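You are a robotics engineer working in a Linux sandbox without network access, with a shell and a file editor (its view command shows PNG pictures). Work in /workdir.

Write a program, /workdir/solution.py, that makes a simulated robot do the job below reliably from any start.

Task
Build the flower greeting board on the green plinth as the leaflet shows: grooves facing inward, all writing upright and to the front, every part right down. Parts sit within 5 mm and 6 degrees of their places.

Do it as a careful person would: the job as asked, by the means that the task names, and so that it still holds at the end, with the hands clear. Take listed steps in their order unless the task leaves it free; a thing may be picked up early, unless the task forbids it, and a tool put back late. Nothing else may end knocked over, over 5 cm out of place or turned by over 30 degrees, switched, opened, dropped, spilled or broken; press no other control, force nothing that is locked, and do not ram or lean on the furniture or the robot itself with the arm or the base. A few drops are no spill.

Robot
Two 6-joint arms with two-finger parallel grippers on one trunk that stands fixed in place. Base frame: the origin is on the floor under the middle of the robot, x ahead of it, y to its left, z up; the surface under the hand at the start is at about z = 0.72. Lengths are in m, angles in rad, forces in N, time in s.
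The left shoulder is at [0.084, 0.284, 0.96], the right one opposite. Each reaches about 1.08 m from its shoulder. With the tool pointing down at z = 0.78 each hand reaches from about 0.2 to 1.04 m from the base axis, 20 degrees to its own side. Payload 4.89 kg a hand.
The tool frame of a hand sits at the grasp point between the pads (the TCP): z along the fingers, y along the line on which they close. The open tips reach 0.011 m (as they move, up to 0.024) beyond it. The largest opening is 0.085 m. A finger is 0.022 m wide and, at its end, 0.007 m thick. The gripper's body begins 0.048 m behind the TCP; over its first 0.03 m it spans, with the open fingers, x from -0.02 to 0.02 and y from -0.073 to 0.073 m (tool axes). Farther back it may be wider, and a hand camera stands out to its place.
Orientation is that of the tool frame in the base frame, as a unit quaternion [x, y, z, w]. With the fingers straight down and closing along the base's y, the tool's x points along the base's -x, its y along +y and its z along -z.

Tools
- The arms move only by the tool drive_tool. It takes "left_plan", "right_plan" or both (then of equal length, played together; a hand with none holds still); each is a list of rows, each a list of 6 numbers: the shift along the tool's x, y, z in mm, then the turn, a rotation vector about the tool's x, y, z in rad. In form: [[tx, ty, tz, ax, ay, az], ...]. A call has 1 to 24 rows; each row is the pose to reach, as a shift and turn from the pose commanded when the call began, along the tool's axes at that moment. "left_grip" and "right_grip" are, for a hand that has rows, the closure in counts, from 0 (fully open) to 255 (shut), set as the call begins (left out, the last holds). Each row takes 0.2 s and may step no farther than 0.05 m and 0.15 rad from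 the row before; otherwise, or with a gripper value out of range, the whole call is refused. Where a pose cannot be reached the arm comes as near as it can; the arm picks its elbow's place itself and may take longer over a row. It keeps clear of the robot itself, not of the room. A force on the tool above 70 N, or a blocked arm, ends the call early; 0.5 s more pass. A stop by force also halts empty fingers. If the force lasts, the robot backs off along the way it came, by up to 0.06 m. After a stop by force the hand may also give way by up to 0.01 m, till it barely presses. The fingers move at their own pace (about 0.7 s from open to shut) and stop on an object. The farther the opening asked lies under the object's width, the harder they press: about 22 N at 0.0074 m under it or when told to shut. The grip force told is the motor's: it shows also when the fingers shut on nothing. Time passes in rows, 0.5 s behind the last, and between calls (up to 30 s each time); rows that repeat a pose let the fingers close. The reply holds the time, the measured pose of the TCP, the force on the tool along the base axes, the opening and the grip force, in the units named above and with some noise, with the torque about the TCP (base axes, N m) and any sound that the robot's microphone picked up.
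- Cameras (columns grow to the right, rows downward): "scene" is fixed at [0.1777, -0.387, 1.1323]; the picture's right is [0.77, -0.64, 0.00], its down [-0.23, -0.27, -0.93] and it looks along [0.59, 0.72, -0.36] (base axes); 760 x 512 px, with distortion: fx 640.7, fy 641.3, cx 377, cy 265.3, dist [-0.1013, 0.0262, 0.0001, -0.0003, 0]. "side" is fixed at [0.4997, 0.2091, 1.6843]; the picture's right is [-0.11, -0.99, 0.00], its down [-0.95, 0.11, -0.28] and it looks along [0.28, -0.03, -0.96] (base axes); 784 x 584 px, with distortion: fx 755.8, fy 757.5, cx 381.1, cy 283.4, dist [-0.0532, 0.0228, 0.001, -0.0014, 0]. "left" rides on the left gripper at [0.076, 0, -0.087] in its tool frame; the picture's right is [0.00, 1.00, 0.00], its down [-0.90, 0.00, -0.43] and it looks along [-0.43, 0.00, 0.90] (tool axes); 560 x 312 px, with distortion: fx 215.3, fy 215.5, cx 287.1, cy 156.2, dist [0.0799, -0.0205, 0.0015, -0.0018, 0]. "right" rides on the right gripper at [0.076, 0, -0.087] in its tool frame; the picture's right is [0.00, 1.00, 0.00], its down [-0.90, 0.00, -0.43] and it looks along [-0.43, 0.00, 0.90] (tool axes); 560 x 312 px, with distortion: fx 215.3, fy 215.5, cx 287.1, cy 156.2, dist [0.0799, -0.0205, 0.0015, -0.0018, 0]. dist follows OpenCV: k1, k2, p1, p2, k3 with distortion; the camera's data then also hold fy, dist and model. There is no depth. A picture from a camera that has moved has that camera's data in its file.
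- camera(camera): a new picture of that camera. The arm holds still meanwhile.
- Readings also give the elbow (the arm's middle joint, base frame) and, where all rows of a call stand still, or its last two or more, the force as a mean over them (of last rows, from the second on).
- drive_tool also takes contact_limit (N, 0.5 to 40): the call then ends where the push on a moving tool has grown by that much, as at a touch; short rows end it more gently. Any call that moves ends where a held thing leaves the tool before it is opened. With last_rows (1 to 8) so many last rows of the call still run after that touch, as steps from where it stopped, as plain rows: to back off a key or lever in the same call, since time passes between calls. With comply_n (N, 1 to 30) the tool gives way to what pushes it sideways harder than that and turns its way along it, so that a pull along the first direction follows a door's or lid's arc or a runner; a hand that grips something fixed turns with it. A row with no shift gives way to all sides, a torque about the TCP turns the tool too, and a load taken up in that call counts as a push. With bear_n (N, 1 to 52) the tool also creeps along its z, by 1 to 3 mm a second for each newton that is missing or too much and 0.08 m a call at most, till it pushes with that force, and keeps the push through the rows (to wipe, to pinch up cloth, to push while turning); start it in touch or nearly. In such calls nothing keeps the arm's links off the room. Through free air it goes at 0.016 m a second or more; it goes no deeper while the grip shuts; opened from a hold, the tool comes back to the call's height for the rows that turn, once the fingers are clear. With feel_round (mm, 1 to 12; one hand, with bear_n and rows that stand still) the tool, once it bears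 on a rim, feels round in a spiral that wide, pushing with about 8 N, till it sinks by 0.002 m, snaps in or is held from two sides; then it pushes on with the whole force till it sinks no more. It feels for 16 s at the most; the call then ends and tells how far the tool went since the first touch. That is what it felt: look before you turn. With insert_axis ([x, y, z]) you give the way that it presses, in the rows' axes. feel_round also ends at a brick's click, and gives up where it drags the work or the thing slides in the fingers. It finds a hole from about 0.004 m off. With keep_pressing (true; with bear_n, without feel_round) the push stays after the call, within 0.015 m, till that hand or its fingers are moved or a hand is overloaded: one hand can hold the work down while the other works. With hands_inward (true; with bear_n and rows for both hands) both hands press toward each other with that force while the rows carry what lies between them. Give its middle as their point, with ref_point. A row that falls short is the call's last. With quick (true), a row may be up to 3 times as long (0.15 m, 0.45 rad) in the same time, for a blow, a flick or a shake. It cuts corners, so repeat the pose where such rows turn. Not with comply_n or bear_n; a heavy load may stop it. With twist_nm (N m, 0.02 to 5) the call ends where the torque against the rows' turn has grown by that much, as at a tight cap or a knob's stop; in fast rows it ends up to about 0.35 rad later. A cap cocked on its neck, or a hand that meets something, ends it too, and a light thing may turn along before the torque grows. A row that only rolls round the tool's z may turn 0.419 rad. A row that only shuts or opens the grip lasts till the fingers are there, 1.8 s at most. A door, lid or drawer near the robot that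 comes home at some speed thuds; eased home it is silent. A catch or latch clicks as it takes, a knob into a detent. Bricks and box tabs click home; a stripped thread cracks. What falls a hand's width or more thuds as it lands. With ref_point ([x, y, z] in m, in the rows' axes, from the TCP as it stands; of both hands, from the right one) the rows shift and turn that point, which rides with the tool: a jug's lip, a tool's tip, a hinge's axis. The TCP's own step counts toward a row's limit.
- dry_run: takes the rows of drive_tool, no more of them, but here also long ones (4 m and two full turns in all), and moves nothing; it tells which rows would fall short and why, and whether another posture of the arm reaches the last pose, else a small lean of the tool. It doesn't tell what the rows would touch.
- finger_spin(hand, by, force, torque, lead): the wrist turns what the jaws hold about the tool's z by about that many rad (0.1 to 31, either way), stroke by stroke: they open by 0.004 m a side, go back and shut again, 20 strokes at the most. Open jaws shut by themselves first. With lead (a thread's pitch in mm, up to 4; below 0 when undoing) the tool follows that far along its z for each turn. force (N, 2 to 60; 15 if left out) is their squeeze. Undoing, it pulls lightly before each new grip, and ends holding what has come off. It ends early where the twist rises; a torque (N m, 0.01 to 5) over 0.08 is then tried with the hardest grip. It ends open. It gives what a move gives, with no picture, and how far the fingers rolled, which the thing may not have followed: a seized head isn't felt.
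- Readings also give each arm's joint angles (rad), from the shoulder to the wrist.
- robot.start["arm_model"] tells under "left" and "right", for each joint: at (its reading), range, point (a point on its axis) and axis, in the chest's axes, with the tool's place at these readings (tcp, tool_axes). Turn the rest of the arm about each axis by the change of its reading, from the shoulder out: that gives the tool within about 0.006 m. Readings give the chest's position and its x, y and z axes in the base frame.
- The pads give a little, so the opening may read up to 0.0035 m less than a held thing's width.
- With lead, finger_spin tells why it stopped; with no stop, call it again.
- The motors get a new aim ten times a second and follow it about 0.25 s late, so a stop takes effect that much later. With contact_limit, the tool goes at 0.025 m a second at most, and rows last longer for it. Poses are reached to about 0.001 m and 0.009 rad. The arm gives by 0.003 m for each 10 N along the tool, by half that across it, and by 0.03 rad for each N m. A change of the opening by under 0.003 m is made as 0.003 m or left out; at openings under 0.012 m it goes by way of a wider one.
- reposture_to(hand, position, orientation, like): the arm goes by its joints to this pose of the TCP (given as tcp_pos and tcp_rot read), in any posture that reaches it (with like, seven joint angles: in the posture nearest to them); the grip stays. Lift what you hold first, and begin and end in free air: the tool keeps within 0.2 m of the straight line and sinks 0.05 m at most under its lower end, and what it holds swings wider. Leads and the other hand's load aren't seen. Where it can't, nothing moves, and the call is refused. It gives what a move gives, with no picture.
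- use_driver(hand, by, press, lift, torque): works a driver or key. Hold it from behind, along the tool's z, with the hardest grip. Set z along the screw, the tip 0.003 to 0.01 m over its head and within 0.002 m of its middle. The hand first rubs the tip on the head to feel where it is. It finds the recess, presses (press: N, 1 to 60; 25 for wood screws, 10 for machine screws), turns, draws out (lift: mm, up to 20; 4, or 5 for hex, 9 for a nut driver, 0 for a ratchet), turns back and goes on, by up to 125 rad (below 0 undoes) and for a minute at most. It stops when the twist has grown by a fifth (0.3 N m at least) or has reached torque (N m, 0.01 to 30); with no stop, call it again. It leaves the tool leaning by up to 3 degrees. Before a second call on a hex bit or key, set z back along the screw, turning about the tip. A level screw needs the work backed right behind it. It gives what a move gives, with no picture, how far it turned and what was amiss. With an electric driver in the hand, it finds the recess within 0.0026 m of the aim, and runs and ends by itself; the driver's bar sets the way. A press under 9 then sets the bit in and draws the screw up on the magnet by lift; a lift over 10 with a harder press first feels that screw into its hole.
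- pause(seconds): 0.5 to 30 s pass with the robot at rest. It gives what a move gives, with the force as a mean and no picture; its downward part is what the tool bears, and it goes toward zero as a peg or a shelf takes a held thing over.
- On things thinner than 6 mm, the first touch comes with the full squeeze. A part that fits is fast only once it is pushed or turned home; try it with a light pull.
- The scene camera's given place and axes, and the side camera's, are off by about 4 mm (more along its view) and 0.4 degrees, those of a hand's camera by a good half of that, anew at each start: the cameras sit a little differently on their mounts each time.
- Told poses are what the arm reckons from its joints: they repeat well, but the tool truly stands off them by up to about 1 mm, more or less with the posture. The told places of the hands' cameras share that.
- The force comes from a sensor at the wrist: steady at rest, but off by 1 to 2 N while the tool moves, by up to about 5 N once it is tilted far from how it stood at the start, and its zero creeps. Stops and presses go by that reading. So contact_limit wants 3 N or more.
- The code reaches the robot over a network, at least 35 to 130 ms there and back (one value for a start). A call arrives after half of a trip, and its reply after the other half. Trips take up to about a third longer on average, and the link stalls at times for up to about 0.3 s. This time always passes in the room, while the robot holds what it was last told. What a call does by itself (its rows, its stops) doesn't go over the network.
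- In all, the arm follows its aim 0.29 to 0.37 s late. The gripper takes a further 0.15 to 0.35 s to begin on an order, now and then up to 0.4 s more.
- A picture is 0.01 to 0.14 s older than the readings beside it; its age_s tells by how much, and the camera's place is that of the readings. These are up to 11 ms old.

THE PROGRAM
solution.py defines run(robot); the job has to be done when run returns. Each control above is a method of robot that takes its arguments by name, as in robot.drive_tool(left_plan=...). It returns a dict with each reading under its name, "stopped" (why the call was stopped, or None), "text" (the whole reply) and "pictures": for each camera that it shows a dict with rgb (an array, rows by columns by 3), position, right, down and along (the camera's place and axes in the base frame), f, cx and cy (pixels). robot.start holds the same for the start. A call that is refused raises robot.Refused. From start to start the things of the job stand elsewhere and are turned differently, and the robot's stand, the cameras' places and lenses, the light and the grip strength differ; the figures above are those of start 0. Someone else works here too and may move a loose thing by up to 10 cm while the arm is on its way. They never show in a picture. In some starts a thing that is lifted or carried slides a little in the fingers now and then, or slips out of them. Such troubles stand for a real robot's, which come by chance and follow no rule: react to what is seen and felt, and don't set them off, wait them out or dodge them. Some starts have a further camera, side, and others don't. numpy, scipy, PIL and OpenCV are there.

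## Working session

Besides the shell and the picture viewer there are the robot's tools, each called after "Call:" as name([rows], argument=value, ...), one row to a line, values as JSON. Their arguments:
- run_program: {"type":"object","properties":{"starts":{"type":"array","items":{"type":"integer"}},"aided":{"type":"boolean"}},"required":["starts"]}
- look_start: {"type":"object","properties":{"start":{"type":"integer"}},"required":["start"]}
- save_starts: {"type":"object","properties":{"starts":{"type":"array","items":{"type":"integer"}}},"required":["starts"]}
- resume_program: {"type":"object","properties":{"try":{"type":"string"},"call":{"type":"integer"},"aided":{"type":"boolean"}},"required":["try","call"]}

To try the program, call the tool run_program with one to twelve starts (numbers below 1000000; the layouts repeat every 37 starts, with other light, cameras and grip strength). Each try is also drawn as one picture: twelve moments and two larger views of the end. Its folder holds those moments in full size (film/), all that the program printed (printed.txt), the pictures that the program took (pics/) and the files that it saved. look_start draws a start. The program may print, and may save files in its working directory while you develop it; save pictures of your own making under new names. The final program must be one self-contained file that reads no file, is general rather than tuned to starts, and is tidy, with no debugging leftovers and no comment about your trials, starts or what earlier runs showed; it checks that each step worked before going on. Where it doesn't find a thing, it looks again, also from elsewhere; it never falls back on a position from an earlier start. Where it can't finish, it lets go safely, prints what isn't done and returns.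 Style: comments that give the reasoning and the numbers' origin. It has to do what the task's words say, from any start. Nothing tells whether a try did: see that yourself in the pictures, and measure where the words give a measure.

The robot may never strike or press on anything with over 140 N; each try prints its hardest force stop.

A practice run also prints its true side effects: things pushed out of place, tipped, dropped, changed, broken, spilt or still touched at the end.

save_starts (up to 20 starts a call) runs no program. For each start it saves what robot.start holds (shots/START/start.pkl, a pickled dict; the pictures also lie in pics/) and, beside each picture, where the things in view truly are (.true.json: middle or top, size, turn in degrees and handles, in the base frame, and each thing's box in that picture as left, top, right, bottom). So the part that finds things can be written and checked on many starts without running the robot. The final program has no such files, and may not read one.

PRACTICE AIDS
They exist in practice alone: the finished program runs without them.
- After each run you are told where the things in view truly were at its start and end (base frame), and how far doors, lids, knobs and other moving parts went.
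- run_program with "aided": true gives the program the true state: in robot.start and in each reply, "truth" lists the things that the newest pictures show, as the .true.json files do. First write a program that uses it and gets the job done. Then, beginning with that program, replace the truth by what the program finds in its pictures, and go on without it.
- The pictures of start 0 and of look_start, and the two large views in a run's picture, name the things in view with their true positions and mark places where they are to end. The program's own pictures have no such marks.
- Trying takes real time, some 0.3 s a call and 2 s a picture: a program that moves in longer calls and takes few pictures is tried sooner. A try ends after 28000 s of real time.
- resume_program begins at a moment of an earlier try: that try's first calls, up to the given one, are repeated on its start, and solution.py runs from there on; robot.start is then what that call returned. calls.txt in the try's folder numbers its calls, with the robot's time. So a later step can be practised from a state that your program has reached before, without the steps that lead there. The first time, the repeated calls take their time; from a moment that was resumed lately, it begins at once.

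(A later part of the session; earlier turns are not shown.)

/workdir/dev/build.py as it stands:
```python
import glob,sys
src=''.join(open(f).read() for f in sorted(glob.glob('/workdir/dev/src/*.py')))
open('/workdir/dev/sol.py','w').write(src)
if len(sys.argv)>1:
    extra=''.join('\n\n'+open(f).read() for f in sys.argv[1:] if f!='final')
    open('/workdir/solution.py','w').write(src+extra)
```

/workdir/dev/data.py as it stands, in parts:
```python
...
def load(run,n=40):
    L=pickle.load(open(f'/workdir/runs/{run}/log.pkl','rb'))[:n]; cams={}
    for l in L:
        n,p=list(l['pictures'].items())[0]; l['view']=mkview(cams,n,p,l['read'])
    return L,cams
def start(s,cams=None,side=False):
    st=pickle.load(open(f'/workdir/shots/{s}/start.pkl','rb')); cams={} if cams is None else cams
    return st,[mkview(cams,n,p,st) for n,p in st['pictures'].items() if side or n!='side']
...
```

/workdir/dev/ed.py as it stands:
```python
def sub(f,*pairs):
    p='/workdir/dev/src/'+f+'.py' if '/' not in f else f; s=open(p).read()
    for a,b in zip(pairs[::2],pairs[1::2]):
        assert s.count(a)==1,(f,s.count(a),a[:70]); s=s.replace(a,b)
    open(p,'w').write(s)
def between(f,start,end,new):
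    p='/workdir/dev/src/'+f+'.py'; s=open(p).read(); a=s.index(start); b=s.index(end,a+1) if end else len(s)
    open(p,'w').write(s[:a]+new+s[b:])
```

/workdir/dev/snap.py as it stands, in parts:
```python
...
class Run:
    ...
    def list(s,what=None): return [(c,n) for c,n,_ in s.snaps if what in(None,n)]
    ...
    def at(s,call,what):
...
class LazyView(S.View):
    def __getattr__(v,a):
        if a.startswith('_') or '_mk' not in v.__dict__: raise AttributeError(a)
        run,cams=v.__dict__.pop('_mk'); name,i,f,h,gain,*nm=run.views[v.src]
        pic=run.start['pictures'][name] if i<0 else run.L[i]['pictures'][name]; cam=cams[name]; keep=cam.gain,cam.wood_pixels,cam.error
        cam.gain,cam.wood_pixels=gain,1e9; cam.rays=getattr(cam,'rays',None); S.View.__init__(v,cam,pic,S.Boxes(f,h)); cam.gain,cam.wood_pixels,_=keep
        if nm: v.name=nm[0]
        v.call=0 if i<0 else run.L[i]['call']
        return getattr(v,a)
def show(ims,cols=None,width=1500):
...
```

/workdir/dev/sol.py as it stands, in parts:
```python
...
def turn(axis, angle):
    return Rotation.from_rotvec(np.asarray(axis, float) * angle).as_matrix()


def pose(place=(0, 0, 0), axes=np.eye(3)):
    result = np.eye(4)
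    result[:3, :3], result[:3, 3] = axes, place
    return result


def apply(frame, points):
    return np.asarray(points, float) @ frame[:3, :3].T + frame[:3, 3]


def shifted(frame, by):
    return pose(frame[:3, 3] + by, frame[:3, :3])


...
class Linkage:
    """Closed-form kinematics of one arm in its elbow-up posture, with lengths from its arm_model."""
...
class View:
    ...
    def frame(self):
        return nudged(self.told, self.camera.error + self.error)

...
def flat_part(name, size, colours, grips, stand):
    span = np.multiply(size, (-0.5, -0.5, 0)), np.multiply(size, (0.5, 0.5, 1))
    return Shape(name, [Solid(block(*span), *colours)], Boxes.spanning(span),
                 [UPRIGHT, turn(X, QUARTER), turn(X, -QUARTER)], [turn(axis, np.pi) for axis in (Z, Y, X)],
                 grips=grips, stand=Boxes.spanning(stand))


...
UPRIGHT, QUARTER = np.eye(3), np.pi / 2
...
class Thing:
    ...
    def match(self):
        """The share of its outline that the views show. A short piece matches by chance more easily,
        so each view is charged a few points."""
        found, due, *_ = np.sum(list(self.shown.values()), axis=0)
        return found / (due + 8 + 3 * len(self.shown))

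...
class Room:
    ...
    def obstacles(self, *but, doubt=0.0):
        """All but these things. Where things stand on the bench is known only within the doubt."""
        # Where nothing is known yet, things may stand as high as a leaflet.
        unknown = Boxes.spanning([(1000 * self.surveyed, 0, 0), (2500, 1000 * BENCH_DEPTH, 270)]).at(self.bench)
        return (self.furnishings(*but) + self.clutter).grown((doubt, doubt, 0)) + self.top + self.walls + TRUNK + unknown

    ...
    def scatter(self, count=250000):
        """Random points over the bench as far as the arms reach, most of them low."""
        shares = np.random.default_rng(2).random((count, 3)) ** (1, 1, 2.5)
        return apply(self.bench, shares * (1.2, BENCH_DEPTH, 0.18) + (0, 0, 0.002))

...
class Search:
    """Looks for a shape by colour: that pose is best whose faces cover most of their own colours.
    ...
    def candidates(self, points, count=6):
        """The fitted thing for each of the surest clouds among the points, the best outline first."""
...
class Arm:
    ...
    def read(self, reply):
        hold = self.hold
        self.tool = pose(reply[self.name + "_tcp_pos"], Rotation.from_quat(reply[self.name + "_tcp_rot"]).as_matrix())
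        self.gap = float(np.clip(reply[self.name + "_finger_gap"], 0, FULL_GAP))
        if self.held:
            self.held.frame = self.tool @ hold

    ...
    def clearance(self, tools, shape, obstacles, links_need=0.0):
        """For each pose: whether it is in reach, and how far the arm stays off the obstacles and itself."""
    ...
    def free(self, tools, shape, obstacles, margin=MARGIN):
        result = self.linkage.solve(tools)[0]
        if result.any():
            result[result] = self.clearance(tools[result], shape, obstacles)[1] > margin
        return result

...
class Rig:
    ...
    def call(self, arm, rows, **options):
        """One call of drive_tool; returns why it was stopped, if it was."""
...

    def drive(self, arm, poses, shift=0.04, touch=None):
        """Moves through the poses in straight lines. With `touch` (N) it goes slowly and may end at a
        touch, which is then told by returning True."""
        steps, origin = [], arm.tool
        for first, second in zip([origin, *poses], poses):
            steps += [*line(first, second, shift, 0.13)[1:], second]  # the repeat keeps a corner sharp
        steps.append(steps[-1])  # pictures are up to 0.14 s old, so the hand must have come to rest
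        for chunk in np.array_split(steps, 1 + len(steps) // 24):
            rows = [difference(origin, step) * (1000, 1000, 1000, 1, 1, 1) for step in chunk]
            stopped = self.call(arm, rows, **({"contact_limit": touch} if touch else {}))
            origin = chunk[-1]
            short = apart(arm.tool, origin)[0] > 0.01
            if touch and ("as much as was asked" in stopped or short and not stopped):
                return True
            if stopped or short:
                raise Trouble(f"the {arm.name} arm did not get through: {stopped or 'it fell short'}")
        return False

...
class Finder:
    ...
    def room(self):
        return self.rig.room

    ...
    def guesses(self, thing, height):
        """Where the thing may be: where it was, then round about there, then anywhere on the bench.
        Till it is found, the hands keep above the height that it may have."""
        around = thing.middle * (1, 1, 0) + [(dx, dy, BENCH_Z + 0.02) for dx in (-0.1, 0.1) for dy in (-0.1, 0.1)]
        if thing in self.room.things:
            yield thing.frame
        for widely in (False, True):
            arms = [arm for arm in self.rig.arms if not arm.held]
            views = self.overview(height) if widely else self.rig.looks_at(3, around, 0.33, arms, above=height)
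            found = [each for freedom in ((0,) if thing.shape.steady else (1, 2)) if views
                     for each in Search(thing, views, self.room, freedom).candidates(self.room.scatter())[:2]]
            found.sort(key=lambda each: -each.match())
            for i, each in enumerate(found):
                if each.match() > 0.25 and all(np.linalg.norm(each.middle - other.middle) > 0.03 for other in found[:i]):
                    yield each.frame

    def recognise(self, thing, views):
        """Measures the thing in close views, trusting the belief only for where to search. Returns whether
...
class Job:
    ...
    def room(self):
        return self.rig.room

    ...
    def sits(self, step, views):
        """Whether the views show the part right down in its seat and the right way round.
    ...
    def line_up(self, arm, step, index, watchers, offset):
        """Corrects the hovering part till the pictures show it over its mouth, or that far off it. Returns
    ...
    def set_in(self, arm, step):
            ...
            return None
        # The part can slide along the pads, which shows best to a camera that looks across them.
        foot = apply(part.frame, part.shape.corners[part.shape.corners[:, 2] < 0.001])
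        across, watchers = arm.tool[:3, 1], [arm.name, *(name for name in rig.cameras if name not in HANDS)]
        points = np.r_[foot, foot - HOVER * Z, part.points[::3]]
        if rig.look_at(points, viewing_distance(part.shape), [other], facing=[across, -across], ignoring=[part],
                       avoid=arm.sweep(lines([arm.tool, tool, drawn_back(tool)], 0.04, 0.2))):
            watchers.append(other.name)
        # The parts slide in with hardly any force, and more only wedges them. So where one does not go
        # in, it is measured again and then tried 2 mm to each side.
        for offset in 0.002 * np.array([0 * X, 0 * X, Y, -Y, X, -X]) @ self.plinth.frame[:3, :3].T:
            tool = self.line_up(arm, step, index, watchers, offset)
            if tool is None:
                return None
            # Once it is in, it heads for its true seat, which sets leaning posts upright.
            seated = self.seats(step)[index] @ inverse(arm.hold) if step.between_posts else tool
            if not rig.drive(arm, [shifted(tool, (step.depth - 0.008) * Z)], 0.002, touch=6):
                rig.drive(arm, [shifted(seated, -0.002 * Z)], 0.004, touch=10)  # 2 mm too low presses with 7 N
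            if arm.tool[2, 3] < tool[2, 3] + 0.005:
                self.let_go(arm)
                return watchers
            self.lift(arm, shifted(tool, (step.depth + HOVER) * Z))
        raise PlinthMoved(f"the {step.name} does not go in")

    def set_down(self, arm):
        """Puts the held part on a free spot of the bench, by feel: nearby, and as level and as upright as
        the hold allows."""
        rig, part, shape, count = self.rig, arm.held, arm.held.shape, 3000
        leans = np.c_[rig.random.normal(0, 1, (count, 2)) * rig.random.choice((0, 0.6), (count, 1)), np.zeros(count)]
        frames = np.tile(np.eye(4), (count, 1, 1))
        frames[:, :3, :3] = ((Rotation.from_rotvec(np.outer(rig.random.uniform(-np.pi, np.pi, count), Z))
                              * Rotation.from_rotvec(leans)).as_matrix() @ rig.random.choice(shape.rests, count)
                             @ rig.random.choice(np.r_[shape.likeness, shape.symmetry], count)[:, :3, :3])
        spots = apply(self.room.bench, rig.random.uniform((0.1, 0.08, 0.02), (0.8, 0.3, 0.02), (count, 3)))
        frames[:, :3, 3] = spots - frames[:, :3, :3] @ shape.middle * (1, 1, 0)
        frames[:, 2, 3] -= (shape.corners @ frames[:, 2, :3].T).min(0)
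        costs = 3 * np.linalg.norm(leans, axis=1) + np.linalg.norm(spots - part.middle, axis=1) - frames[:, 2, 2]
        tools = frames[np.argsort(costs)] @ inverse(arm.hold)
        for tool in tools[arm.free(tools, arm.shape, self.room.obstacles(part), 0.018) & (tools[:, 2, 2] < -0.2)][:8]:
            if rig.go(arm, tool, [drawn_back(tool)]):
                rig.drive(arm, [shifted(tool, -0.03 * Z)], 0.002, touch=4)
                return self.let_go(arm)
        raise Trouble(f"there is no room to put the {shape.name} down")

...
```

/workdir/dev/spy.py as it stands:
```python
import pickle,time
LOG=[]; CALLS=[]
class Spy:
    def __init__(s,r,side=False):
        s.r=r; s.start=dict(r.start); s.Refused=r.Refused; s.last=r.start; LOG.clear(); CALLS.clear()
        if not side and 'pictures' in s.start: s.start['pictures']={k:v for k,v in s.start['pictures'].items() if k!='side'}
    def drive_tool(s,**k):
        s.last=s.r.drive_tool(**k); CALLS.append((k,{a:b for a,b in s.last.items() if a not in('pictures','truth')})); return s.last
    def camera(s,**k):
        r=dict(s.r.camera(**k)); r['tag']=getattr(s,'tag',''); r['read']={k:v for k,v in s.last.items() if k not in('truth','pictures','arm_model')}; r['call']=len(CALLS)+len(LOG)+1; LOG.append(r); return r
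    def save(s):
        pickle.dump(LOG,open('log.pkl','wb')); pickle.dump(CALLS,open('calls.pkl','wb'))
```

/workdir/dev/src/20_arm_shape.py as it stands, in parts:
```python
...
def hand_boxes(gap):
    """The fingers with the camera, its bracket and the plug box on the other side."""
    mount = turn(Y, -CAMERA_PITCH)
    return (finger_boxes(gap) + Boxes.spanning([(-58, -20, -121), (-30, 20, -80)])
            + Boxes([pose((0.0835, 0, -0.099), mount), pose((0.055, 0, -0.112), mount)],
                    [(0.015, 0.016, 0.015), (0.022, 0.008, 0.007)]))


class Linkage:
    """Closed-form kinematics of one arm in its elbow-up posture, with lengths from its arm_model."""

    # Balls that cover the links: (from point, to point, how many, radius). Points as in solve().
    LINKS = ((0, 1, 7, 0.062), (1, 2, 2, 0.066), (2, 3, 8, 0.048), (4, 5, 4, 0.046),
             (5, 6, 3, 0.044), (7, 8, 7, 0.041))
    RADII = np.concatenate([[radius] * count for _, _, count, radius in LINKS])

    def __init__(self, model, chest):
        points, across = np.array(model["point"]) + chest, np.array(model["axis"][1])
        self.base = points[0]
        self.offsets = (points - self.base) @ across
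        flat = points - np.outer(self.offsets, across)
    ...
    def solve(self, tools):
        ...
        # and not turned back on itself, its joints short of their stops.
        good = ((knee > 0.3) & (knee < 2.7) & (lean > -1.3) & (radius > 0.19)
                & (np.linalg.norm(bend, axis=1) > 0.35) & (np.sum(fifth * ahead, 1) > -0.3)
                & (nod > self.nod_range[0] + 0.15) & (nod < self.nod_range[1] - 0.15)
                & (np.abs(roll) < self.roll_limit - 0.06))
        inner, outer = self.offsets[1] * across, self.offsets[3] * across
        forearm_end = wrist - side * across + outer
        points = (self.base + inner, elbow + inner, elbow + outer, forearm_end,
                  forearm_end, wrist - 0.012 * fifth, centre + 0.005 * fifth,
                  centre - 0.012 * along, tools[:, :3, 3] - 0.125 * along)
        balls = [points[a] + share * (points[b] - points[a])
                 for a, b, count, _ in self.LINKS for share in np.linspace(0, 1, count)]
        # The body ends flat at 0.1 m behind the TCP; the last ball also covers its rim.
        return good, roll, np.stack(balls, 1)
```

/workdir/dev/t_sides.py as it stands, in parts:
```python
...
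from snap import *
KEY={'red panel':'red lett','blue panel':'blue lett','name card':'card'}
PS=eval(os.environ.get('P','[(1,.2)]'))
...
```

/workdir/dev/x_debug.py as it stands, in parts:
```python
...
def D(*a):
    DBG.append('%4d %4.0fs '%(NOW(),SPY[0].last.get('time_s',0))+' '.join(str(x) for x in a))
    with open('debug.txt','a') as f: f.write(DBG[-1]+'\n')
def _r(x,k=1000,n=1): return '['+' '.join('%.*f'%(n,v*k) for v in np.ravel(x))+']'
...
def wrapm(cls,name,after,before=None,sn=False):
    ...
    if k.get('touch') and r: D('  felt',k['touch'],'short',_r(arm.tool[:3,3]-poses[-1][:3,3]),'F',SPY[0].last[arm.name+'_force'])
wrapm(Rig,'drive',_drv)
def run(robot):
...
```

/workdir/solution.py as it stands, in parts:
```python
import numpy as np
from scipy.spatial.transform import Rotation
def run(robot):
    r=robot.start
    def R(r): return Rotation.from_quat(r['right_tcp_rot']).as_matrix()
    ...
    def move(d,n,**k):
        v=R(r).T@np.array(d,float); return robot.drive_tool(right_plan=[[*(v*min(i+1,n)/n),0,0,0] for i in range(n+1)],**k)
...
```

```bash
cd /workdir/dev; awk '/STEP name card/{f=1} f' ../runs/017_start6/debug.txt | cut -c1-150 | head -40; sed -n '/^class Search/,$p' src/60_room.py
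```

```text
 396  846s STEP name card
 403  861s  recognise name card True 0.69 ri47/47 le20/33 le23/32 e3/18 err[0.9 -0.5 0.2] yaw -0.1 tilt 0.1/0
 405  867s  found name card True 4 err[0.9 -0.6 0.2] yaw -0.1 tilt 0.1/0
 413  882s  closed left gap 64.0 tcp [0 -4 41] z [0.00 0.38 -0.92] look /32 le21/33 sc16/19 ri9/9 le22/33 e20/61 err[0.9 -0.5 0.3] yaw -0.4 tilt 0.1/0
 415  890s   INJECTED drop name card [514 347 835]
 415  890s  ! drive the name card slipped out of the left hand
 415  890s STEP name card
 429  922s  recognise name card True 0.59 le37/49 le33/53 e15/35 err[-33.6 -81.2 -30.4] yaw 179.0 tilt 90.0/90
 429  922s   sides name card [-0.86 0.00 -0.69 0.00]
 429  922s  found name card False 3 err[-33.6 -81.2 -30.4] yaw -1.0 tilt 90.0/90
 436  937s  ! pick the name card has moved
 436  937s STEP name card
 443  950s  recognise name card False 0.39 ri1/19 ri27/52 ri23/46 e9/34 err[-44.4 -175.3 -30.5] yaw -76.6 tilt 90.0/90
 457  984s  recognise name card False 0.36 le4/11 le5/10 le7/10 e3/8 err[-51.6 302.6 -9.7] yaw 0.5 tilt 0.6/90
 463  998s  recognise name card False 0.42 le9/19 le8/19 le12/16 e1/4 err[-2.7 286.0 0.7] yaw -165.6 tilt 78.9/90
 469 1008s  recognise name card False 0.42 le11/23 le11/23 le13/23 e6/20 err[-36.2 286.1 -10.4] yaw 2.9 tilt 2.7/90
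 497 1072s  overview 12
 497 1072s  ! find the name card is nowhere to be seen
 497 1072s STEP name card
 509 1106s  recognise name card False 0.24 ri15/33 ri17/33 ri0/51 e2/34 err[358.1 -522.7 -30.5] yaw 0.2 tilt 90.0/90
 515 1114s  recognise name card False 0.40 le18/38 le16/39 le17/38 e0/0 err[504.1 -364.4 30.9] yaw -76.4 tilt 31.8/90
 522 1128s  recognise name card False 0.20 le0/30 le16/31 ri6/37 e4/29 err[207.4 -447.8 -6.1] yaw -159.3 tilt 0.2/90
 549 1189s  overview 12
 549 1189s  ! find the name card is nowhere to be seen
 549 1189s STEP name card
 562 1227s  recognise name card False 0.17 ri7/39 le16/39 ri0/41 e0/25 err[269.8 -379.9 -5.8] yaw 48.8 tilt 0.0/90
 568 1235s  recognise name card False 0.22 ri0/28 le23/44 ri3/30 e2/21 err[248.9 -441.1 -6.1] yaw -93.1 tilt 0.8/90
 595 1296s  overview 12
 601 1317s  recognise name card False 0.32 le10/20 le9/20 le5/22 e0/2 err[465.4 -279.5 -10.0] yaw -171.2 tilt 1.3/90
 601 1317s  ! find the name card is nowhere to be seen
 602 1322s STEP name card
 614 1342s  recognise name card False 0.29 ri5/28 ri5/28 le23/41 e6/20 err[381.9 -584.6 -8.9] yaw -105.3 tilt 0.4/90
 620 1351s  recognise name card False 0.43 le22/41 le19/43 le20/44 e0/0 err[506.0 -343.8 31.1] yaw 142.5 tilt 82.6/90
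 649 1426s  overview 12
 656 1446s  recognise name card False 0.37 le17/42 le17/42 le17/41 e0/0 err[494.2 -352.3 34.4] yaw -82.6 tilt 32.9/90
 656 1446s  ! find the name card is nowhere to be seen
 657 1452s STEP name card
 669 1469s  recognise name card False 0.42 le19/46 le20/40 le20/40 e10/46 err[471.6 -314.0 60.3] yaw -91.1 tilt 17.1/90
 675 1480s  recognise name card False 0.29 ri11/27 ri19/43 ri4/33 e13/29 err[289.1 -550.5 -5.2] yaw -82.5 tilt 0.5/90
 702 1540s  overview 12
class Search:
    """Looks for a shape by colour: that pose is best whose faces cover most of their own colours.

    `freedom` is 0 for a thing that stands upright, 1 for one at rest in any way, 2 for one that may lean.
    """

    def __init__(self, sought, views, room, freedom):
        self.shape, self.views, self.room, self.freedom = sought.shape, views, room, freedom
        self.colours, self.channel = np.unique(self.shape.patches[:, 7].astype(int), return_inverse=True)
        self.known, self.blockers = [thing for thing in room.things if thing is not sought], room.furnishings(sought)
        self.random = np.random.default_rng(1)
        self.ranges = [view.ranges(self.blockers) for view in views]
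        self.evidence = [self.unexplained(view) for view in views]

    def unexplained(self, view):
        """Evidence for each of the shape's colours, -1 to 1; at most 0 where something known has it."""
        layers, bench = [], view.ranges(self.room.top)
        for name in (COLOURS[colour] for colour in self.colours):
            layer, alike = view.layer(name), sum((t.boxes for t in self.known if name in t.shape.colours), Boxes())
            if name in ("red", "blue") or self.shape is LEAFLET:  # fill in the print
                layer = cv2.morphologyEx(layer, cv2.MORPH_CLOSE, np.ones((31, 31) if self.shape is LEAFLET else (7, 7)))
            if name in LEAFLET.colours:
                alike += self.room.walls + TRUNK
            layers.append(np.minimum(2 * layer - 1, view.ranges(alike.grown(0.004)) >= bench))
        return np.stack(layers, -1)

    def readings(self, points, layers):
        """For each view: the evidence (..., colour) at the points, 0 for those that it cannot see."""
        for view, evidence, ranges in zip(self.views, layers, self.ranges):
            row, column, shown = view.locate(points)
            shown &= np.linalg.norm(points - view.frame[:3, 3], axis=-1) < ranges[row, column] + 0.003
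            yield view, evidence[row, column] * shown[..., None]

    def score(self, frames, strictness=1.0):
        """The area (summed over the views) that shows the right colour, less that which doesn't."""
        patches, axes = self.shape.patches, frames[:, :3, :3].swapaxes(1, 2)
        normals, total = patches[:, 3:6] @ axes, 0
        sunk = np.outer(frames[:, 2, 2] > 0.98, patches[:, 2] < self.shape.stand.highest)
        for view, values in self.readings(patches[:, :3] @ axes + frames[:, None, :3, 3], self.evidence):
            values = values[:, np.arange(len(patches)), self.channel] * ~sunk
            facing = np.einsum("npi,ni->np", normals, unit(view.frame[:3, 3] - frames[:, :3, 3]))
            # Seen at a grazing angle, a face mirrors the bench; so it is not held against the pose.
            against = np.minimum(values, 0) * strictness * ramp(facing, 0.2, 0.6)
            total += (against + np.maximum(values, 0)) * np.maximum(facing, 0) @ patches[:, 6]
        return total

    def clouds(self, points):
        """Clusters of the points that the views agree to have one of the colours, the surest first."""
        widened = [ndimage.maximum_filter(evidence, (4, 4, 1)) for evidence in self.evidence]
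        agreement = sum(np.minimum(values, 1.5 * values).max(-1) for _, values in self.readings(points, widened))
        points, weights = points[agreement > 1.2][:6000], agreement[agreement > 1.2][:6000] ** 3
        while len(points) > 2:
            seeds = points[self.random.choice(len(points), 300, p=weights / weights.sum())]
            near = np.linalg.norm(seeds[:, None] - points, axis=-1) < 0.55 * self.shape.length
            members = near[np.argmax(near @ weights)]
            yield points[members], weights[members] / weights[members].sum()
            points, weights = points[~members], weights[~members]

    def guesses(self, points, weights, count=900):
        """Poses at rest that put some point of the shape on some point of the cloud."""
        frames = np.tile(np.eye(4), (count, 1, 1))
        spins = self.random.uniform(-1, 1, count) * (0.3 if self.shape is LEAFLET else np.pi)  # it faces the front
        frames[:, :3, :3] = (self.room.bench[:3, :3] @ Rotation.from_rotvec(np.outer(spins, Z)).as_matrix()
                             @ self.random.choice(self.shape.rests if self.freedom else [UPRIGHT], count))
        own = np.einsum("nij,nj->ni", frames[:, :3, :3], self.random.choice(self.shape.patches[:, :3], count))
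        frames[:, :3, 3] = self.random.choice(points, count, p=weights) - own
        return frames

    def settle(self, frames):
        """Sets each pose on the bench, or on the block beneath its middle, whichever is nearer."""
        lowest = (self.shape.corners @ frames[:, 2, :3].T).min(0) + frames[:, 2, 3]
        level = (self.blockers.frames[:, 2, 2] > 0.98) & (self.freedom > 0)
        inside = (abs(self.blockers.local(frames[:, :3] @ np.r_[self.shape.middle, 1])) < self.blockers.halves)
        tops = np.where(inside[..., :2].all(-1) & level, self.blockers.frames[:, 2, 3] + self.blockers.halves[:, 2], 0)
        in_stand = len(self.shape.stand.frames) * (frames[:, 2, 2] > 0.98)
        floors = np.c_[BENCH_Z + STAND_FLOOR * in_stand, tops]
        floor = floors[np.arange(len(frames)), abs(floors - lowest[:, None]).argmin(1)]
        frames[:, 2, 3] += np.maximum(BENCH_Z - lowest, 0) if self.freedom == 2 else floor - lowest
        return frames

    def climb(self, frames):
        """The best pose after rounds of keeping the best few and trying ever smaller changes of them."""
        axes = np.array([self.freedom == 2, self.freedom == 2, 1])
        for step, strictness in zip(np.geomspace(0.1 * self.shape.length, 0.001, 9), np.linspace(0.3, 1.5, 9)):
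            best = frames[np.argsort(-self.score(self.settle(frames), strictness))[:12]]
            frames = np.repeat(best, 12, axis=0)
            changes = self.random.normal(0, step, (len(frames), 6)) * (self.random.random((len(frames), 6)) < 0.6)
            changes[::12] = 0
            swing = Rotation.from_rotvec(changes[:, 3:] * axes * 3 / self.shape.length).as_matrix()
            arm = frames[:, :3, :3] @ self.shape.middle
            frames[:, :3, 3] += changes[:, :3] + arm - np.einsum("nij,nj->ni", swing, arm)
            frames[:, :3, :3] = swing @ frames[:, :3, :3]
        return best[0]

    def fitted(self, frame):
        thing = Thing(self.shape, frame)
        fit([resting(thing, self.freedom == 2)], self.views, self.blockers + self.room.stand_of(thing))
        return thing

    def candidates(self, points, count=6):
        """The fitted thing for each of the surest clouds among the points, the best outline first."""
        found = [self.fitted(self.climb(self.guesses(*cloud))) for cloud in itertools.islice(self.clouds(points), count)]
        solid = sum((t.boxes for t in self.known if t.shape is not PLINTH), self.room.walls)
        found = [thing for thing in found if solid.distance(apply(thing.frame, self.shape.patches[:, :3])).min() > -0.012]
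        found.sort(key=lambda thing: -thing.match())
        if found and self.shape.length > 0.15:  # only its ends tell where a long thing is, so try it lengthways
            way = found[0].frame[:3, self.shape.size.argmax()] * (1, 1, 0)
            slid = [self.fitted(shifted(found[0].frame, by * way)) for by in (-0.02, -0.01, 0.01, 0.02)]
            found[0] = max(found[:1] + slid, key=Thing.match)
        return found


def resting(thing, leaning=False):
    """The belief about a thing at rest: what stands may sway in its block, what lies on a face is level."""
    height, tilt = 0.0003, 0.001
    if thing.shape.steady:
        thing.frame = pose((*thing.frame[:2, 3], BENCH_Z), turn(Z, np.arctan2(thing.frame[1, 0], thing.frame[0, 0])))
    elif leaning:
        height, tilt = 0.01, 0.3
    elif thing.upright or thing.shape in (POSY, CROWN):
        height, tilt = 0.003, 0.03 if thing.upright else 0.2
    return thing, pose(thing.middle), (0.01, 0.01, height, tilt, tilt, 0.15)
```

```bash
cd /workdir/dev; cat > /tmp/t.py <<'EOF'
from snap import *
R=Run('017_start6'); ims=[]
job,(th,views)=R.at(429,'recognise')
for l in R.L:
    if 415<l['call']<430 or l['call'] in (433,434,435,436):
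        n,p=list(l['pictures'].items())[0]; im=p['rgb'][...,::-1].copy(); im=cv2.resize(im,(490,273)); cv2.putText(im,str(l['call']),(3,15),0,.5,(0,255,255)); ims.append(im)
show(ims[:9]); print(job.plinth.frame[:3,3],[ (t['name'],t['centre'],t['yaw'],t['tilt']) for t in R.L[-1].get('truth',[]) if 'card' in t['name']])
print(S.apply(S.inverse(job.plinth.frame),[0.486,0.379,0.752]))
EOF
PYTHONPATH=.:$PYTHONPATH python /tmp/t.py
```

```text
[0.45 0.65 0.72] [('white name card', [0.486, 0.379, 0.752], -44.0, 90)]
[ 0.18 -0.2   0.03]
```

View /workdir/v.png

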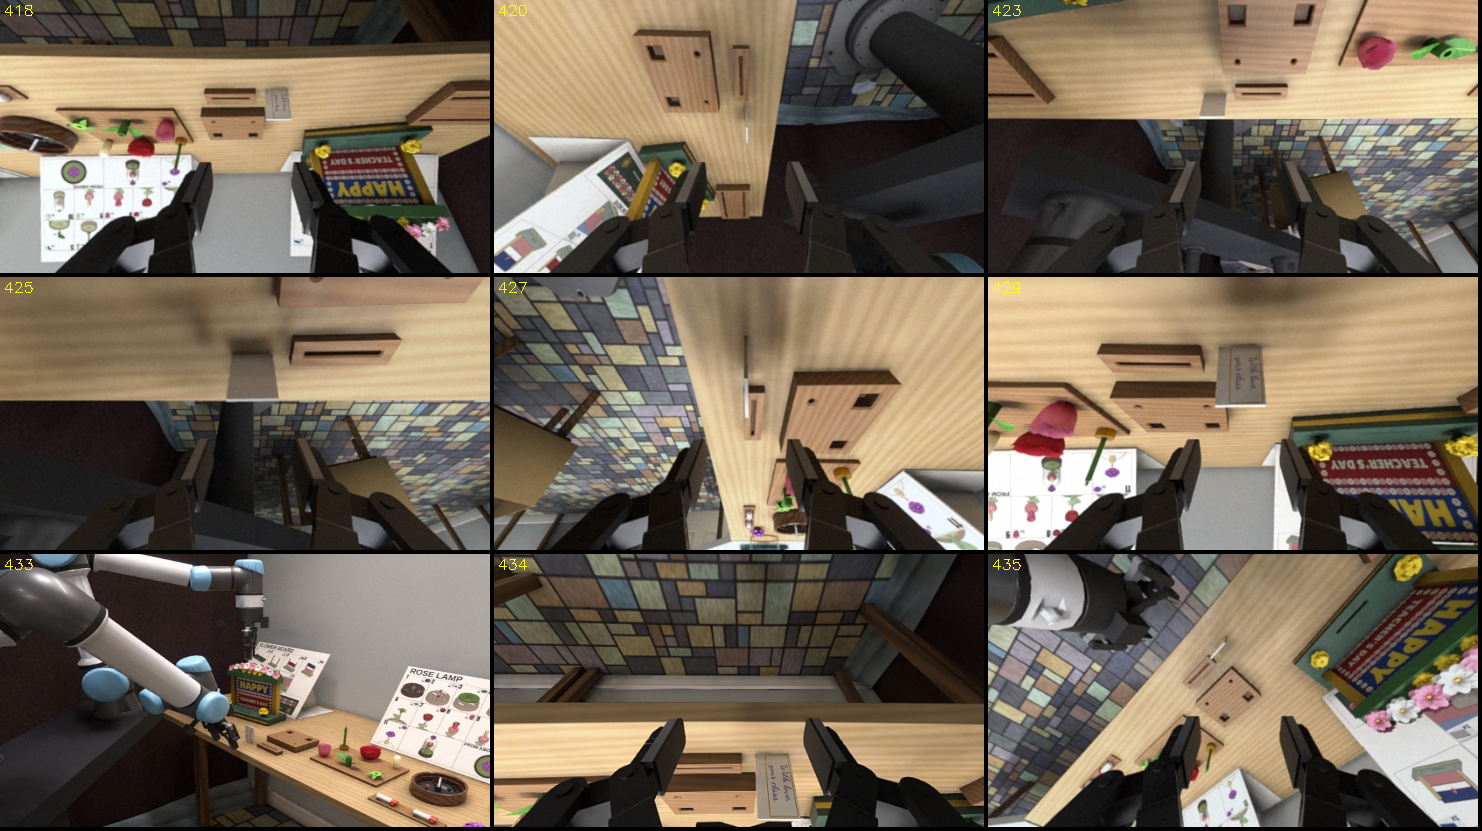

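```bash
cd /workdir/dev; cat > /tmp/e1.py <<'EOF'
from ed import *
sub('40_shapes','''[UPRIGHT, turn(X, QUARTER), turn(X, -QUARTER)], [turn(axis, np.pi) for axis in (Z, Y, X)],
                 grips=grips''','''[UPRIGHT, turn(X, QUARTER), turn(X, -QUARTER), turn(Y, QUARTER)],
                 likeness=[turn(axis, np.pi) for axis in (Z, Y, X)], grips=grips''')
sub('20_arm_shape','(2, 3, 8, 0.048), (4, 5, 4, 0.046)','(2, 3, 8, 0.048), (4, 5, 5, 0.046)',
'''                  forearm_end, wrist - 0.012 * fifth,''','''                  forearm_end - 0.035 * np.sign(side) * across, wrist - 0.012 * fifth,''',
''' centre + 0.005 * fifth,
                  centre - 0.012''','''
                  centre + 0.005 * fifth, centre - 0.012''')
sub('70_arm','''    def drive(self, arm, poses''','''    def feel_down(self, arm):
        """For a peg that stands on the rim of its hole: feels round 4 mm wide, and pushes it home with 10 N."""
        self.call(arm, np.zeros((3, 6)), bear_n=10, feel_round=4, insert_axis=(-arm.tool[2, :3]).tolist())

    def drive(self, arm, poses''')
sub('90_job','''        # The parts slide in with hardly any force, and more only wedges them. So where one does not go
        # in, it is measured again and then tried 2 mm to each side.
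        for offset in 0.002 * np.array([0 * X, 0 * X, Y, -Y, X, -X]) @ self.plinth.frame[:3, :3].T:
            tool = self.line_up(arm, step, index, watchers, offset)
''','''        # The parts slide in with hardly any force. Where one does not, it is measured again and then tried
        # 2 mm to each side. The plinth's holes are chamfered and can guide it; between the posts, force only wedges.
        for again, offset in enumerate(0.002 * np.array([0 * X, 0 * X, Y, -Y, X, -X]) @ self.plinth.frame[:3, :3].T):
            tool, firm = self.line_up(arm, step, index, watchers, offset), again and not step.between_posts
''','''            if not rig.drive(arm, [shifted(tool, (step.depth - 0.008) * Z)], 0.002, touch=6):
                rig.drive(arm, [shifted(seated, -0.002 * Z)], 0.004, touch=10)  # 2 mm too low presses with 7 N
''','''            if not rig.drive(arm, [shifted(tool, (step.depth - 0.008) * Z)], 0.002, touch=12 if firm else 6):
                rig.drive(arm, [shifted(seated, -0.002 * Z)], 0.004, touch=10)  # 2 mm too low presses with 7 N
            elif firm and arm.tool[2, 3] > tool[2, 3] + 0.005:
                rig.feel_down(arm)
''',
'''        for tool in tools[arm.free(tools, arm.shape, self.room.obstacles(part), 0.018) & (tools[:, 2, 2] < -0.2)][:8]:
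''','''        obstacles = self.room.obstacles(part)
        tools = tools[arm.free(tools, arm.shape, obstacles, 0.018) & (tools[:, 2, 2] < -0.2)]
        for tool in tools[arm.clearance(pose(-0.02 * Z) @ tools, hand_boxes(arm.gap), obstacles, 0.02)[1] > 0][:8]:
''')
sub('./x_debug.py',"wrapm(Rig,'drive',_drv)","wrapm(Rig,'drive',_drv); wrapm(Rig,'feel_down',lambda s,r,c,arm:D('  FEEL',_r(arm.tool[:3,3]-c),SPY[0].last['stopped']),lambda s,arm:arm.tool[:3,3].copy())")
EOF
PYTHONPATH=.:$PYTHONPATH python /tmp/e1.py; python build.py; grep -n "forearm_end" -A2 src/20_arm_shape.py | tail -5; cat > /tmp/t.py <<'EOF'
from snap import *
R=Run('017_start6')
job,(th,views)=R.at(429,'recognise'); [v.rgb for v in views]
print(job.finder.recognise(th,views),th.match(),th.middle*1000,th.frame[:3,0])
job,(views,)=R.at(497,'overview'); [v.rgb for v in views]; th=job.steps[7].part
for fr in(1,2): print([(round(t.match(),2),(t.middle*1000).round()) for t in S.Search(th,views,job.room,fr).candidates(job.room.scatter())[:3]])
EOF
PYTHONPATH=.:$PYTHONPATH python /tmp/t.py & python t_plan.py 0 2 6 23 29 35 ; wait
```

```text
89:        forearm_end = wrist - side * across + outer
90:        points = (self.base + inner, elbow + inner, elbow + outer, forearm_end,
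91:                  forearm_end - 0.035 * np.sign(side) * across, wrist - 0.012 * fifth,
92-                  centre + 0.005 * fifth, centre - 0.012 * along, tools[:, :3, 3] - 0.125 * along)
93-        balls = [points[a] + share * (points[b] - points[a])
True 0.5578843997536 [486.19 378.26 752.03] [-0. -0. -1.]
[(np.float64(0.54), array([487., 378., 752.])), (np.float64(0.44), array([979., 101., 721.])), (np.float64(0.43), array([971., 107., 722.]))]
[(np.float64(0.55), array([965., 109., 729.])), (np.float64(0.55), array([487., 379., 752.])), (np.float64(0.53), array([964., 109., 729.]))]
0 1.8 l0 r8 l8 l0 l0 l22 r22 r22 21s
2 1.8 l0 l8 l8 l8 l0 l22 r23 r22 14s
6 2.4 l0 l7 l23 l0 l0 l22 l22 l22 15s
23 3.3 r0 r0 r8 r0 r0 r30 r22 l30PASS 14s
29 inf PUSHED([   0.   35.    0.    0.   -0. -210.],3.8,inf) l0 l7 l8 l8 l0 l22 l22 l30 28s
35 inf PUSHED([   0.   35.    0.    0.    0. -105.],2.2,2.7) r0 r0 r8 r0 r0 r30 r45 l30PASS 26s
```

```bash
cd /workdir/dev; python - <<'EOF'
import pickle,sol as S
st=pickle.load(open('/workdir/shots/0/start.pkl','rb'))
for h in S.HANDS: print(S.Linkage(st['arm_model'][h],st['chest position']).offsets)
EOF
cat > /tmp/e1.py <<'EOF'
from ed import *
sub('85_find','''        around = thing.middle * (1, 1, 0) + [''','''        last = thing.middle
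        around = last * (1, 1, 0) + [''','found.sort(key=lambda each: -each.match())','found.sort(key=lambda each: 0.4 * np.linalg.norm(each.middle - last) - each.match())')
EOF
PYTHONPATH=.:$PYTHONPATH python /tmp/e1.py
cat > verdict.py <<'EOF'
"""verdict.py RUNPREFIX : true end state against the plinth (aided runs only), and the troubles"""
import sys,glob,pickle,numpy as np,re
WANT={'post':[(-100,20,92),(100,20,92)],'red lett':[(0,20,61)],'blue lett':[(0,20,127)],'crown':[(0,20,194)],'posy':[(-88,-28,36),(88,-28,36)],'card':[(0,-30,38)]}
def judge(T):
    p=[t for t in T if 'plinth' in t['name']][-1]; a=np.radians(p['yaw']); R=np.array([[np.cos(a),np.sin(a),0],[-np.sin(a),np.cos(a),0],[0,0,1]]); out=[]
    for k,ws in WANT.items():
        for w in ws:
            c=[(R@(np.array(t['centre'])-[*p['centre'][:2],.72])*1000-w,t) for t in T if k in t['name']]
            if not c: out.append(k+'?'); continue
            d,t=min(c,key=lambda x:np.linalg.norm(x[0])); y=(t['yaw']-p['yaw']-(180 if w[0]==100 else 0)+180)%360-180
            if k=='crown' : y=(y+90)%180-90
            if k=='post' and t.get('tilt',0)>170: y=(y+360)%360-180; t=dict(t,tilt=180-t['tilt'])
            if k=='posy': y=0
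            if np.linalg.norm(d)>3.5 or abs(y)>3 or t.get('tilt',0)>4: out.append('%s %s y%d t%s'%(k,d.round(),y,t.get('tilt')))
    return out or 'OK'
for d in sorted(sum((glob.glob(f'/workdir/runs/{a}*') for a in sys.argv[1:]),[])):
    try: L=pickle.load(open(d+'/log.pkl','rb'))
    except Exception: L=[]
    T=[]
    for l in L[-8:]:
        for t in l.get('truth',[]): T=[u for u in T if not(u['name']==t['name'] and (np.linalg.norm(np.subtract(u['centre'],t['centre']))<.02 or not any(k in t['name'] for k in('post','posy'))))]+[t]
    txt=open(d+'/debug.txt').read().split('\n')
    print(d.split('/')[-1],judge(T) if T else '-',txt[-2][:40])
    for l in txt:
        if re.search(r' ! |BUG|FEEL|pushed|INJ|review \[.+\]|handed|set down|sits.*False',l): print('   ',re.sub(r' +\d+s ',' ',l)[:130])
EOF
```

```text
[ 0.         -0.13799576 -0.13799576 -0.00696236 -0.00702752 -0.13395882
 -0.13405566]
[0.         0.13799969 0.13799969 0.00697746 0.00699825 0.1339937
 0.13409119]
```

```bash
cd /workdir/dev; python build.py spy.py x_debug.py
```

```text
(no output)
```

Call:
run_program(starts=[72,60,66,42], aided=true)

```text
start 72: the program ran to its end; ended at 1197 s after 552 calls; force stops 0; side effects: none; picture: runs/019_start72/film.png
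truly, at the start (base frame, m): green plinth middle [0.589, -0.532, 0.734], turned 50.0 degrees; red lettered panel middle [0.653, -0.221, 0.759], turned -135.0 degrees; blue lettered panel middle [0.698, -0.266, 0.759], turned -135.0 degrees; gold grooved post middle [0.439, -0.601, 0.812], turned 135.0 degrees; yellow posy middle [0.458, -0.51, 0.748], turned 28.0 degrees; gold grooved post middle [0.382, -0.657, 0.812], turned 135.0 degrees; yellow posy middle [0.246, -0.624, 0.748], turned -43.0 degrees; pink flower crown middle [0.47, -0.371, 0.751], turned 50.0 degrees; white name card middle [0.329, -0.548, 0.745], turned -135.0 degrees; cream light bud middle [0.225, -0.875, 0.752], turned -135.0 degrees; rose lamp leaflet middle [0.335, -1.056, 0.853], turned -135.0 degrees; wide red petal cup middle [0.281, -0.818, 0.747], turned -135.0 degrees; pale green calyx middle [0.165, -0.818, 0.738], turned -135.0 degrees; round lamp base middle [0.114, -0.947, 0.745], turned -135.0 degrees; sleeve with two leaves middle [0.227, -0.757, 0.747], turned -135.0 degrees; white battery with a red end middle [0.053, -0.824, 0.733], turned -135.0 degrees
truly, at the end (base frame, m): green plinth middle [0.589, -0.532, 0.734], turned 50.0 degrees; red lettered panel middle [0.574, -0.52, 0.781], turned 50.0 degrees; blue lettered panel middle [0.574, -0.519, 0.847], turned 50.0 degrees; gold grooved post middle [0.51, -0.596, 0.812], turned 50.0 degrees; yellow posy middle [0.554, -0.618, 0.756], turned -114.0 degrees; gold grooved post middle [0.638, -0.443, 0.812], turned -130.0 degrees; yellow posy middle [0.667, -0.483, 0.756], turned -54.0 degrees; pink flower crown middle [0.574, -0.519, 0.914], turned 50.0 degrees; white name card middle [0.56, -0.328, 0.721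], turned 97.0 degrees
the name card cannot be passed to the other hand; trying again
the name card cannot be passed to the other hand; trying again
the name card cannot be passed to the other hand; trying again
no hold suits the name card; trying again
the name card cannot be made out in the fingers; trying again
the name card cannot be passed to the other hand; trying again
the name card slipped out of the right hand; trying again
no hand can take the name card where it is; trying again
Stopped: no hand can take the name card where it is.
Not done: name card.

start 60: the program ran to its end; ended at 1063 s after 424 calls; force stops 0; side effects: none; picture: runs/019_start60/film.png
truly, at the start (base frame, m): green plinth middle [0.656, -0.453, 0.734], turned 59.0 degrees; red lettered panel middle [0.653, -0.221, 0.759], turned -135.0 degrees; blue lettered panel middle [0.698, -0.266, 0.759], turned -135.0 degrees; gold grooved post middle [0.439, -0.601, 0.812], turned 135.0 degrees; yellow posy middle [0.415, -0.537, 0.748], turned 114.0 degrees; gold grooved post middle [0.382, -0.657, 0.812], turned 135.0 degrees; yellow posy middle [0.522, -0.593, 0.748], turned 177.0 degrees; pink flower crown middle [0.444, -0.413, 0.751], turned -133.0 degrees; white name card middle [0.329, -0.548, 0.745], turned -135.0 degrees; narrow pink petal cup middle [0.285, -0.698, 0.749], turned -135.0 degrees; stem with a brass nut middle [0.343, -0.756, 0.772], turned -135.0 degrees
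truly, at the end (base frame, m): green plinth middle [0.656, -0.453, 0.734], turned 59.0 degrees; red lettered panel middle [0.639, -0.442, 0.781], turned 59.0 degrees; blue lettered panel middle [0.698, -0.266, 0.759], turned -135.0 degrees; gold grooved post middle [0.587, -0.528, 0.812], turned 59.0 degrees; yellow posy middle [0.415, -0.537, 0.748], turned 114.0 degrees; gold grooved post middle [0.691, -0.357, 0.812], turned -121.0 degrees; yellow posy middle [0.522, -0.593, 0.748], turned 177.0 degrees; pink flower crown middle [0.444, -0.413, 0.751], turned -133.0 degrees; white name card middle [0.329, -0.548, 0.745], turned -135.0 degrees
no hold suits the red panel; trying again
no hold suits the red panel; trying again
no hand can take the blue panel where it is; trying again
no hand can take the blue panel where it is; trying again
no hand can take the blue panel where it is; trying again
no hand can take the blue panel where it is; trying again
no hand can take the blue panel where it is; trying again
no hand can take the blue panel where it is; trying again
no hand can take the blue panel where it is; trying again
no hand can take the blue panel where it is; trying again
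Stopped: no hand can take the blue panel where it is.
Not done: blue panel, crown, left posy, right posy, name card.

start 66: the program ran to its end; ended at 1808 s after 788 calls; force stops 0; side effects: none; picture: runs/019_start66/film.png
truly, at the start (base frame, m): green plinth middle [0.797, 0.325, 0.734], turned 96.0 degrees; red lettered panel middle [0.618, 0.455, 0.759], turned -90.0 degrees; blue lettered panel middle [0.682, 0.455, 0.759], turned -90.0 degrees; gold grooved post middle [0.735, 0.035, 0.812], turned -180.0 degrees; yellow posy middle [0.828, 0.116, 0.748], turned 124.0 degrees; gold grooved post middle [0.735, -0.045, 0.812], turned -180.0 degrees; yellow posy middle [0.782, -0.023, 0.748], turned 47.0 degrees; pink flower crown middle [0.64, 0.201, 0.751], turned -98.0 degrees; white name card middle [0.62, -0.005, 0.745], turned -90.0 degrees; narrow pink petal cup middle [0.695, -0.142, 0.749], turned -90.0 degrees; sleeve with two leaves middle [0.695, -0.225, 0.747], turned -90.0 degrees; stem with a brass nut middle [0.777, -0.142, 0.772], turned -90.0 degrees; wide red petal cup middle [0.777, -0.23, 0.747], turned -90.0 degrees; pale green calyx middle [0.695, -0.312, 0.738], turned -90.0 degrees; cream light bud middle [0.777, -0.31, 0.752], turned -90.0 degrees; white battery with a red end middle [0.62, -0.395, 0.733], turned -90.0 degrees
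truly, at the end (base frame, m): green plinth middle [0.764, 0.323, 0.734], turned 86.0 degrees; red lettered panel middle [0.744, 0.324, 0.781], turned 86.0 degrees; blue lettered panel middle [0.744, 0.324, 0.847], turned 86.0 degrees; gold grooved post middle [0.736, 0.224, 0.812], turned 86.0 degrees; yellow posy middle [0.785, 0.233, 0.756], turned -138.0 degrees; gold grooved post middle [0.751, 0.424, 0.812], turned -94.0 degrees; pink flower crown middle [0.744, 0.324, 0.914], turned 86.0 degrees; white name card middle [0.724, 0.092, 0.721], turned 145.0 degrees; white battery with a red end middle [0.62, -0.395, 0.733], turned -90.0 degrees; pale green calyx middle [0.695, -0.312, 0.738], turned -90.0 degrees; sleeve with two leaves middle [0.695, -0.225, 0.747], turned -90.0 degrees; cream light bud middle [0.777, -0.31, 0.752], turned -90.0 degrees; white battery with a red end middle [0.62, -0.485, 0.733], turned -90.0 degrees; narrow pink petal cup middle [0.695, -0.142, 0.749], turned -90.0 degrees; wide red petal cup middle [0.777, -0.23, 0.747], turned -90.0 degrees; round lamp base middle [0.75, -0.44, 0.745], turned -90.0 degrees
the posy has moved; trying again
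the name card cannot be made out in the fingers; trying again
no hold suits the name card; trying again
no hold suits the name card; trying again
no hold suits the name card; trying again
no hold suits the name card; trying again
no hold suits the name card; trying again
the name card slipped out of the right hand; trying again
no hold suits the name card; trying again
Stopped: no hold suits the name card.
Not done: name card.

start 42: the program ran to its end; ended at 1084 s after 494 calls; force stops 0; side effects: none; picture: runs/019_start42/film.png
truly, at the start (base frame, m): green plinth middle [0.851, 0.136, 0.734], turned -80.0 degrees; red lettered panel middle [0.668, 0.355, 0.759], turned -90.0 degrees; blue lettered panel middle [0.732, 0.355, 0.759], turned -90.0 degrees; gold grooved post middle [0.785, -0.065, 0.812], turned -180.0 degrees; yellow posy middle [0.734, 0.034, 0.748], turned 114.0 degrees; gold grooved post middle [0.785, -0.145, 0.812], turned -180.0 degrees; yellow posy middle [0.883, -0.188, 0.748], turned 79.0 degrees; pink flower crown middle [0.659, 0.103, 0.751], turned 95.0 degrees; white name card middle [0.67, -0.105, 0.745], turned -90.0 degrees; narrow pink petal cup middle [0.745, -0.242, 0.749], turned -90.0 degrees; sleeve with two leaves middle [0.745, -0.325, 0.747], turned -90.0 degrees; stem with a brass nut middle [0.827, -0.242, 0.772], turned -90.0 degrees; wide red petal cup middle [0.827, -0.33, 0.747], turned -90.0 degrees; pale green calyx middle [0.745, -0.412, 0.738], turned -90.0 degrees; cream light bud middle [0.827, -0.41, 0.752], turned -90.0 degrees; white battery with a red end middle [0.67, -0.495, 0.733], turned -90.0 degrees
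truly, at the end (base frame, m): green plinth middle [0.851, 0.136, 0.734], turned -80.0 degrees; red lettered panel middle [0.924, -0.084, 0.722], turned 130.0 degrees; blue lettered panel middle [0.732, 0.355, 0.759], turned -90.0 degrees; gold grooved post middle [0.854, 0.238, 0.812], turned -80.0 degrees; yellow posy middle [0.734, 0.034, 0.748], turned 114.0 degrees; gold grooved post middle [0.888, 0.041, 0.812], turned 100.0 degrees; yellow posy middle [0.883, -0.188, 0.748], turned 79.0 degrees; pink flower crown middle [0.659, 0.103, 0.751], turned 95.0 degrees; white name card middle [0.67, -0.105, 0.745], turned -90.0 degrees; white battery with a red end middle [0.67, -0.585, 0.733], turned -90.0 degrees; white battery with a red end middle [0.67, -0.495, 0.733], turned -90.0 degrees; round lamp base middle [0.8, -0.54, 0.745], turned -90.0 degrees; pale green calyx middle [0.745, -0.412, 0.738], turned -90.0 degrees; sleeve with two leaves middle [0.745, -0.325, 0.747], turned -90.0 degrees; cream light bud middle [0.827, -0.41, 0.752], turned -90.0 degrees
the red panel slipped out of the left hand; trying again
no hold suits the red panel; trying again
no hold suits the red panel; trying again
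no hold suits the red panel; trying again
the red panel is nowhere to be seen; trying again
the red panel is nowhere to be seen; trying again
the red panel has moved; trying again
the red panel has moved; trying again
Stopped: the red panel has moved.
Not done: red panel, blue panel, crown, left posy, right posy, name card.
```

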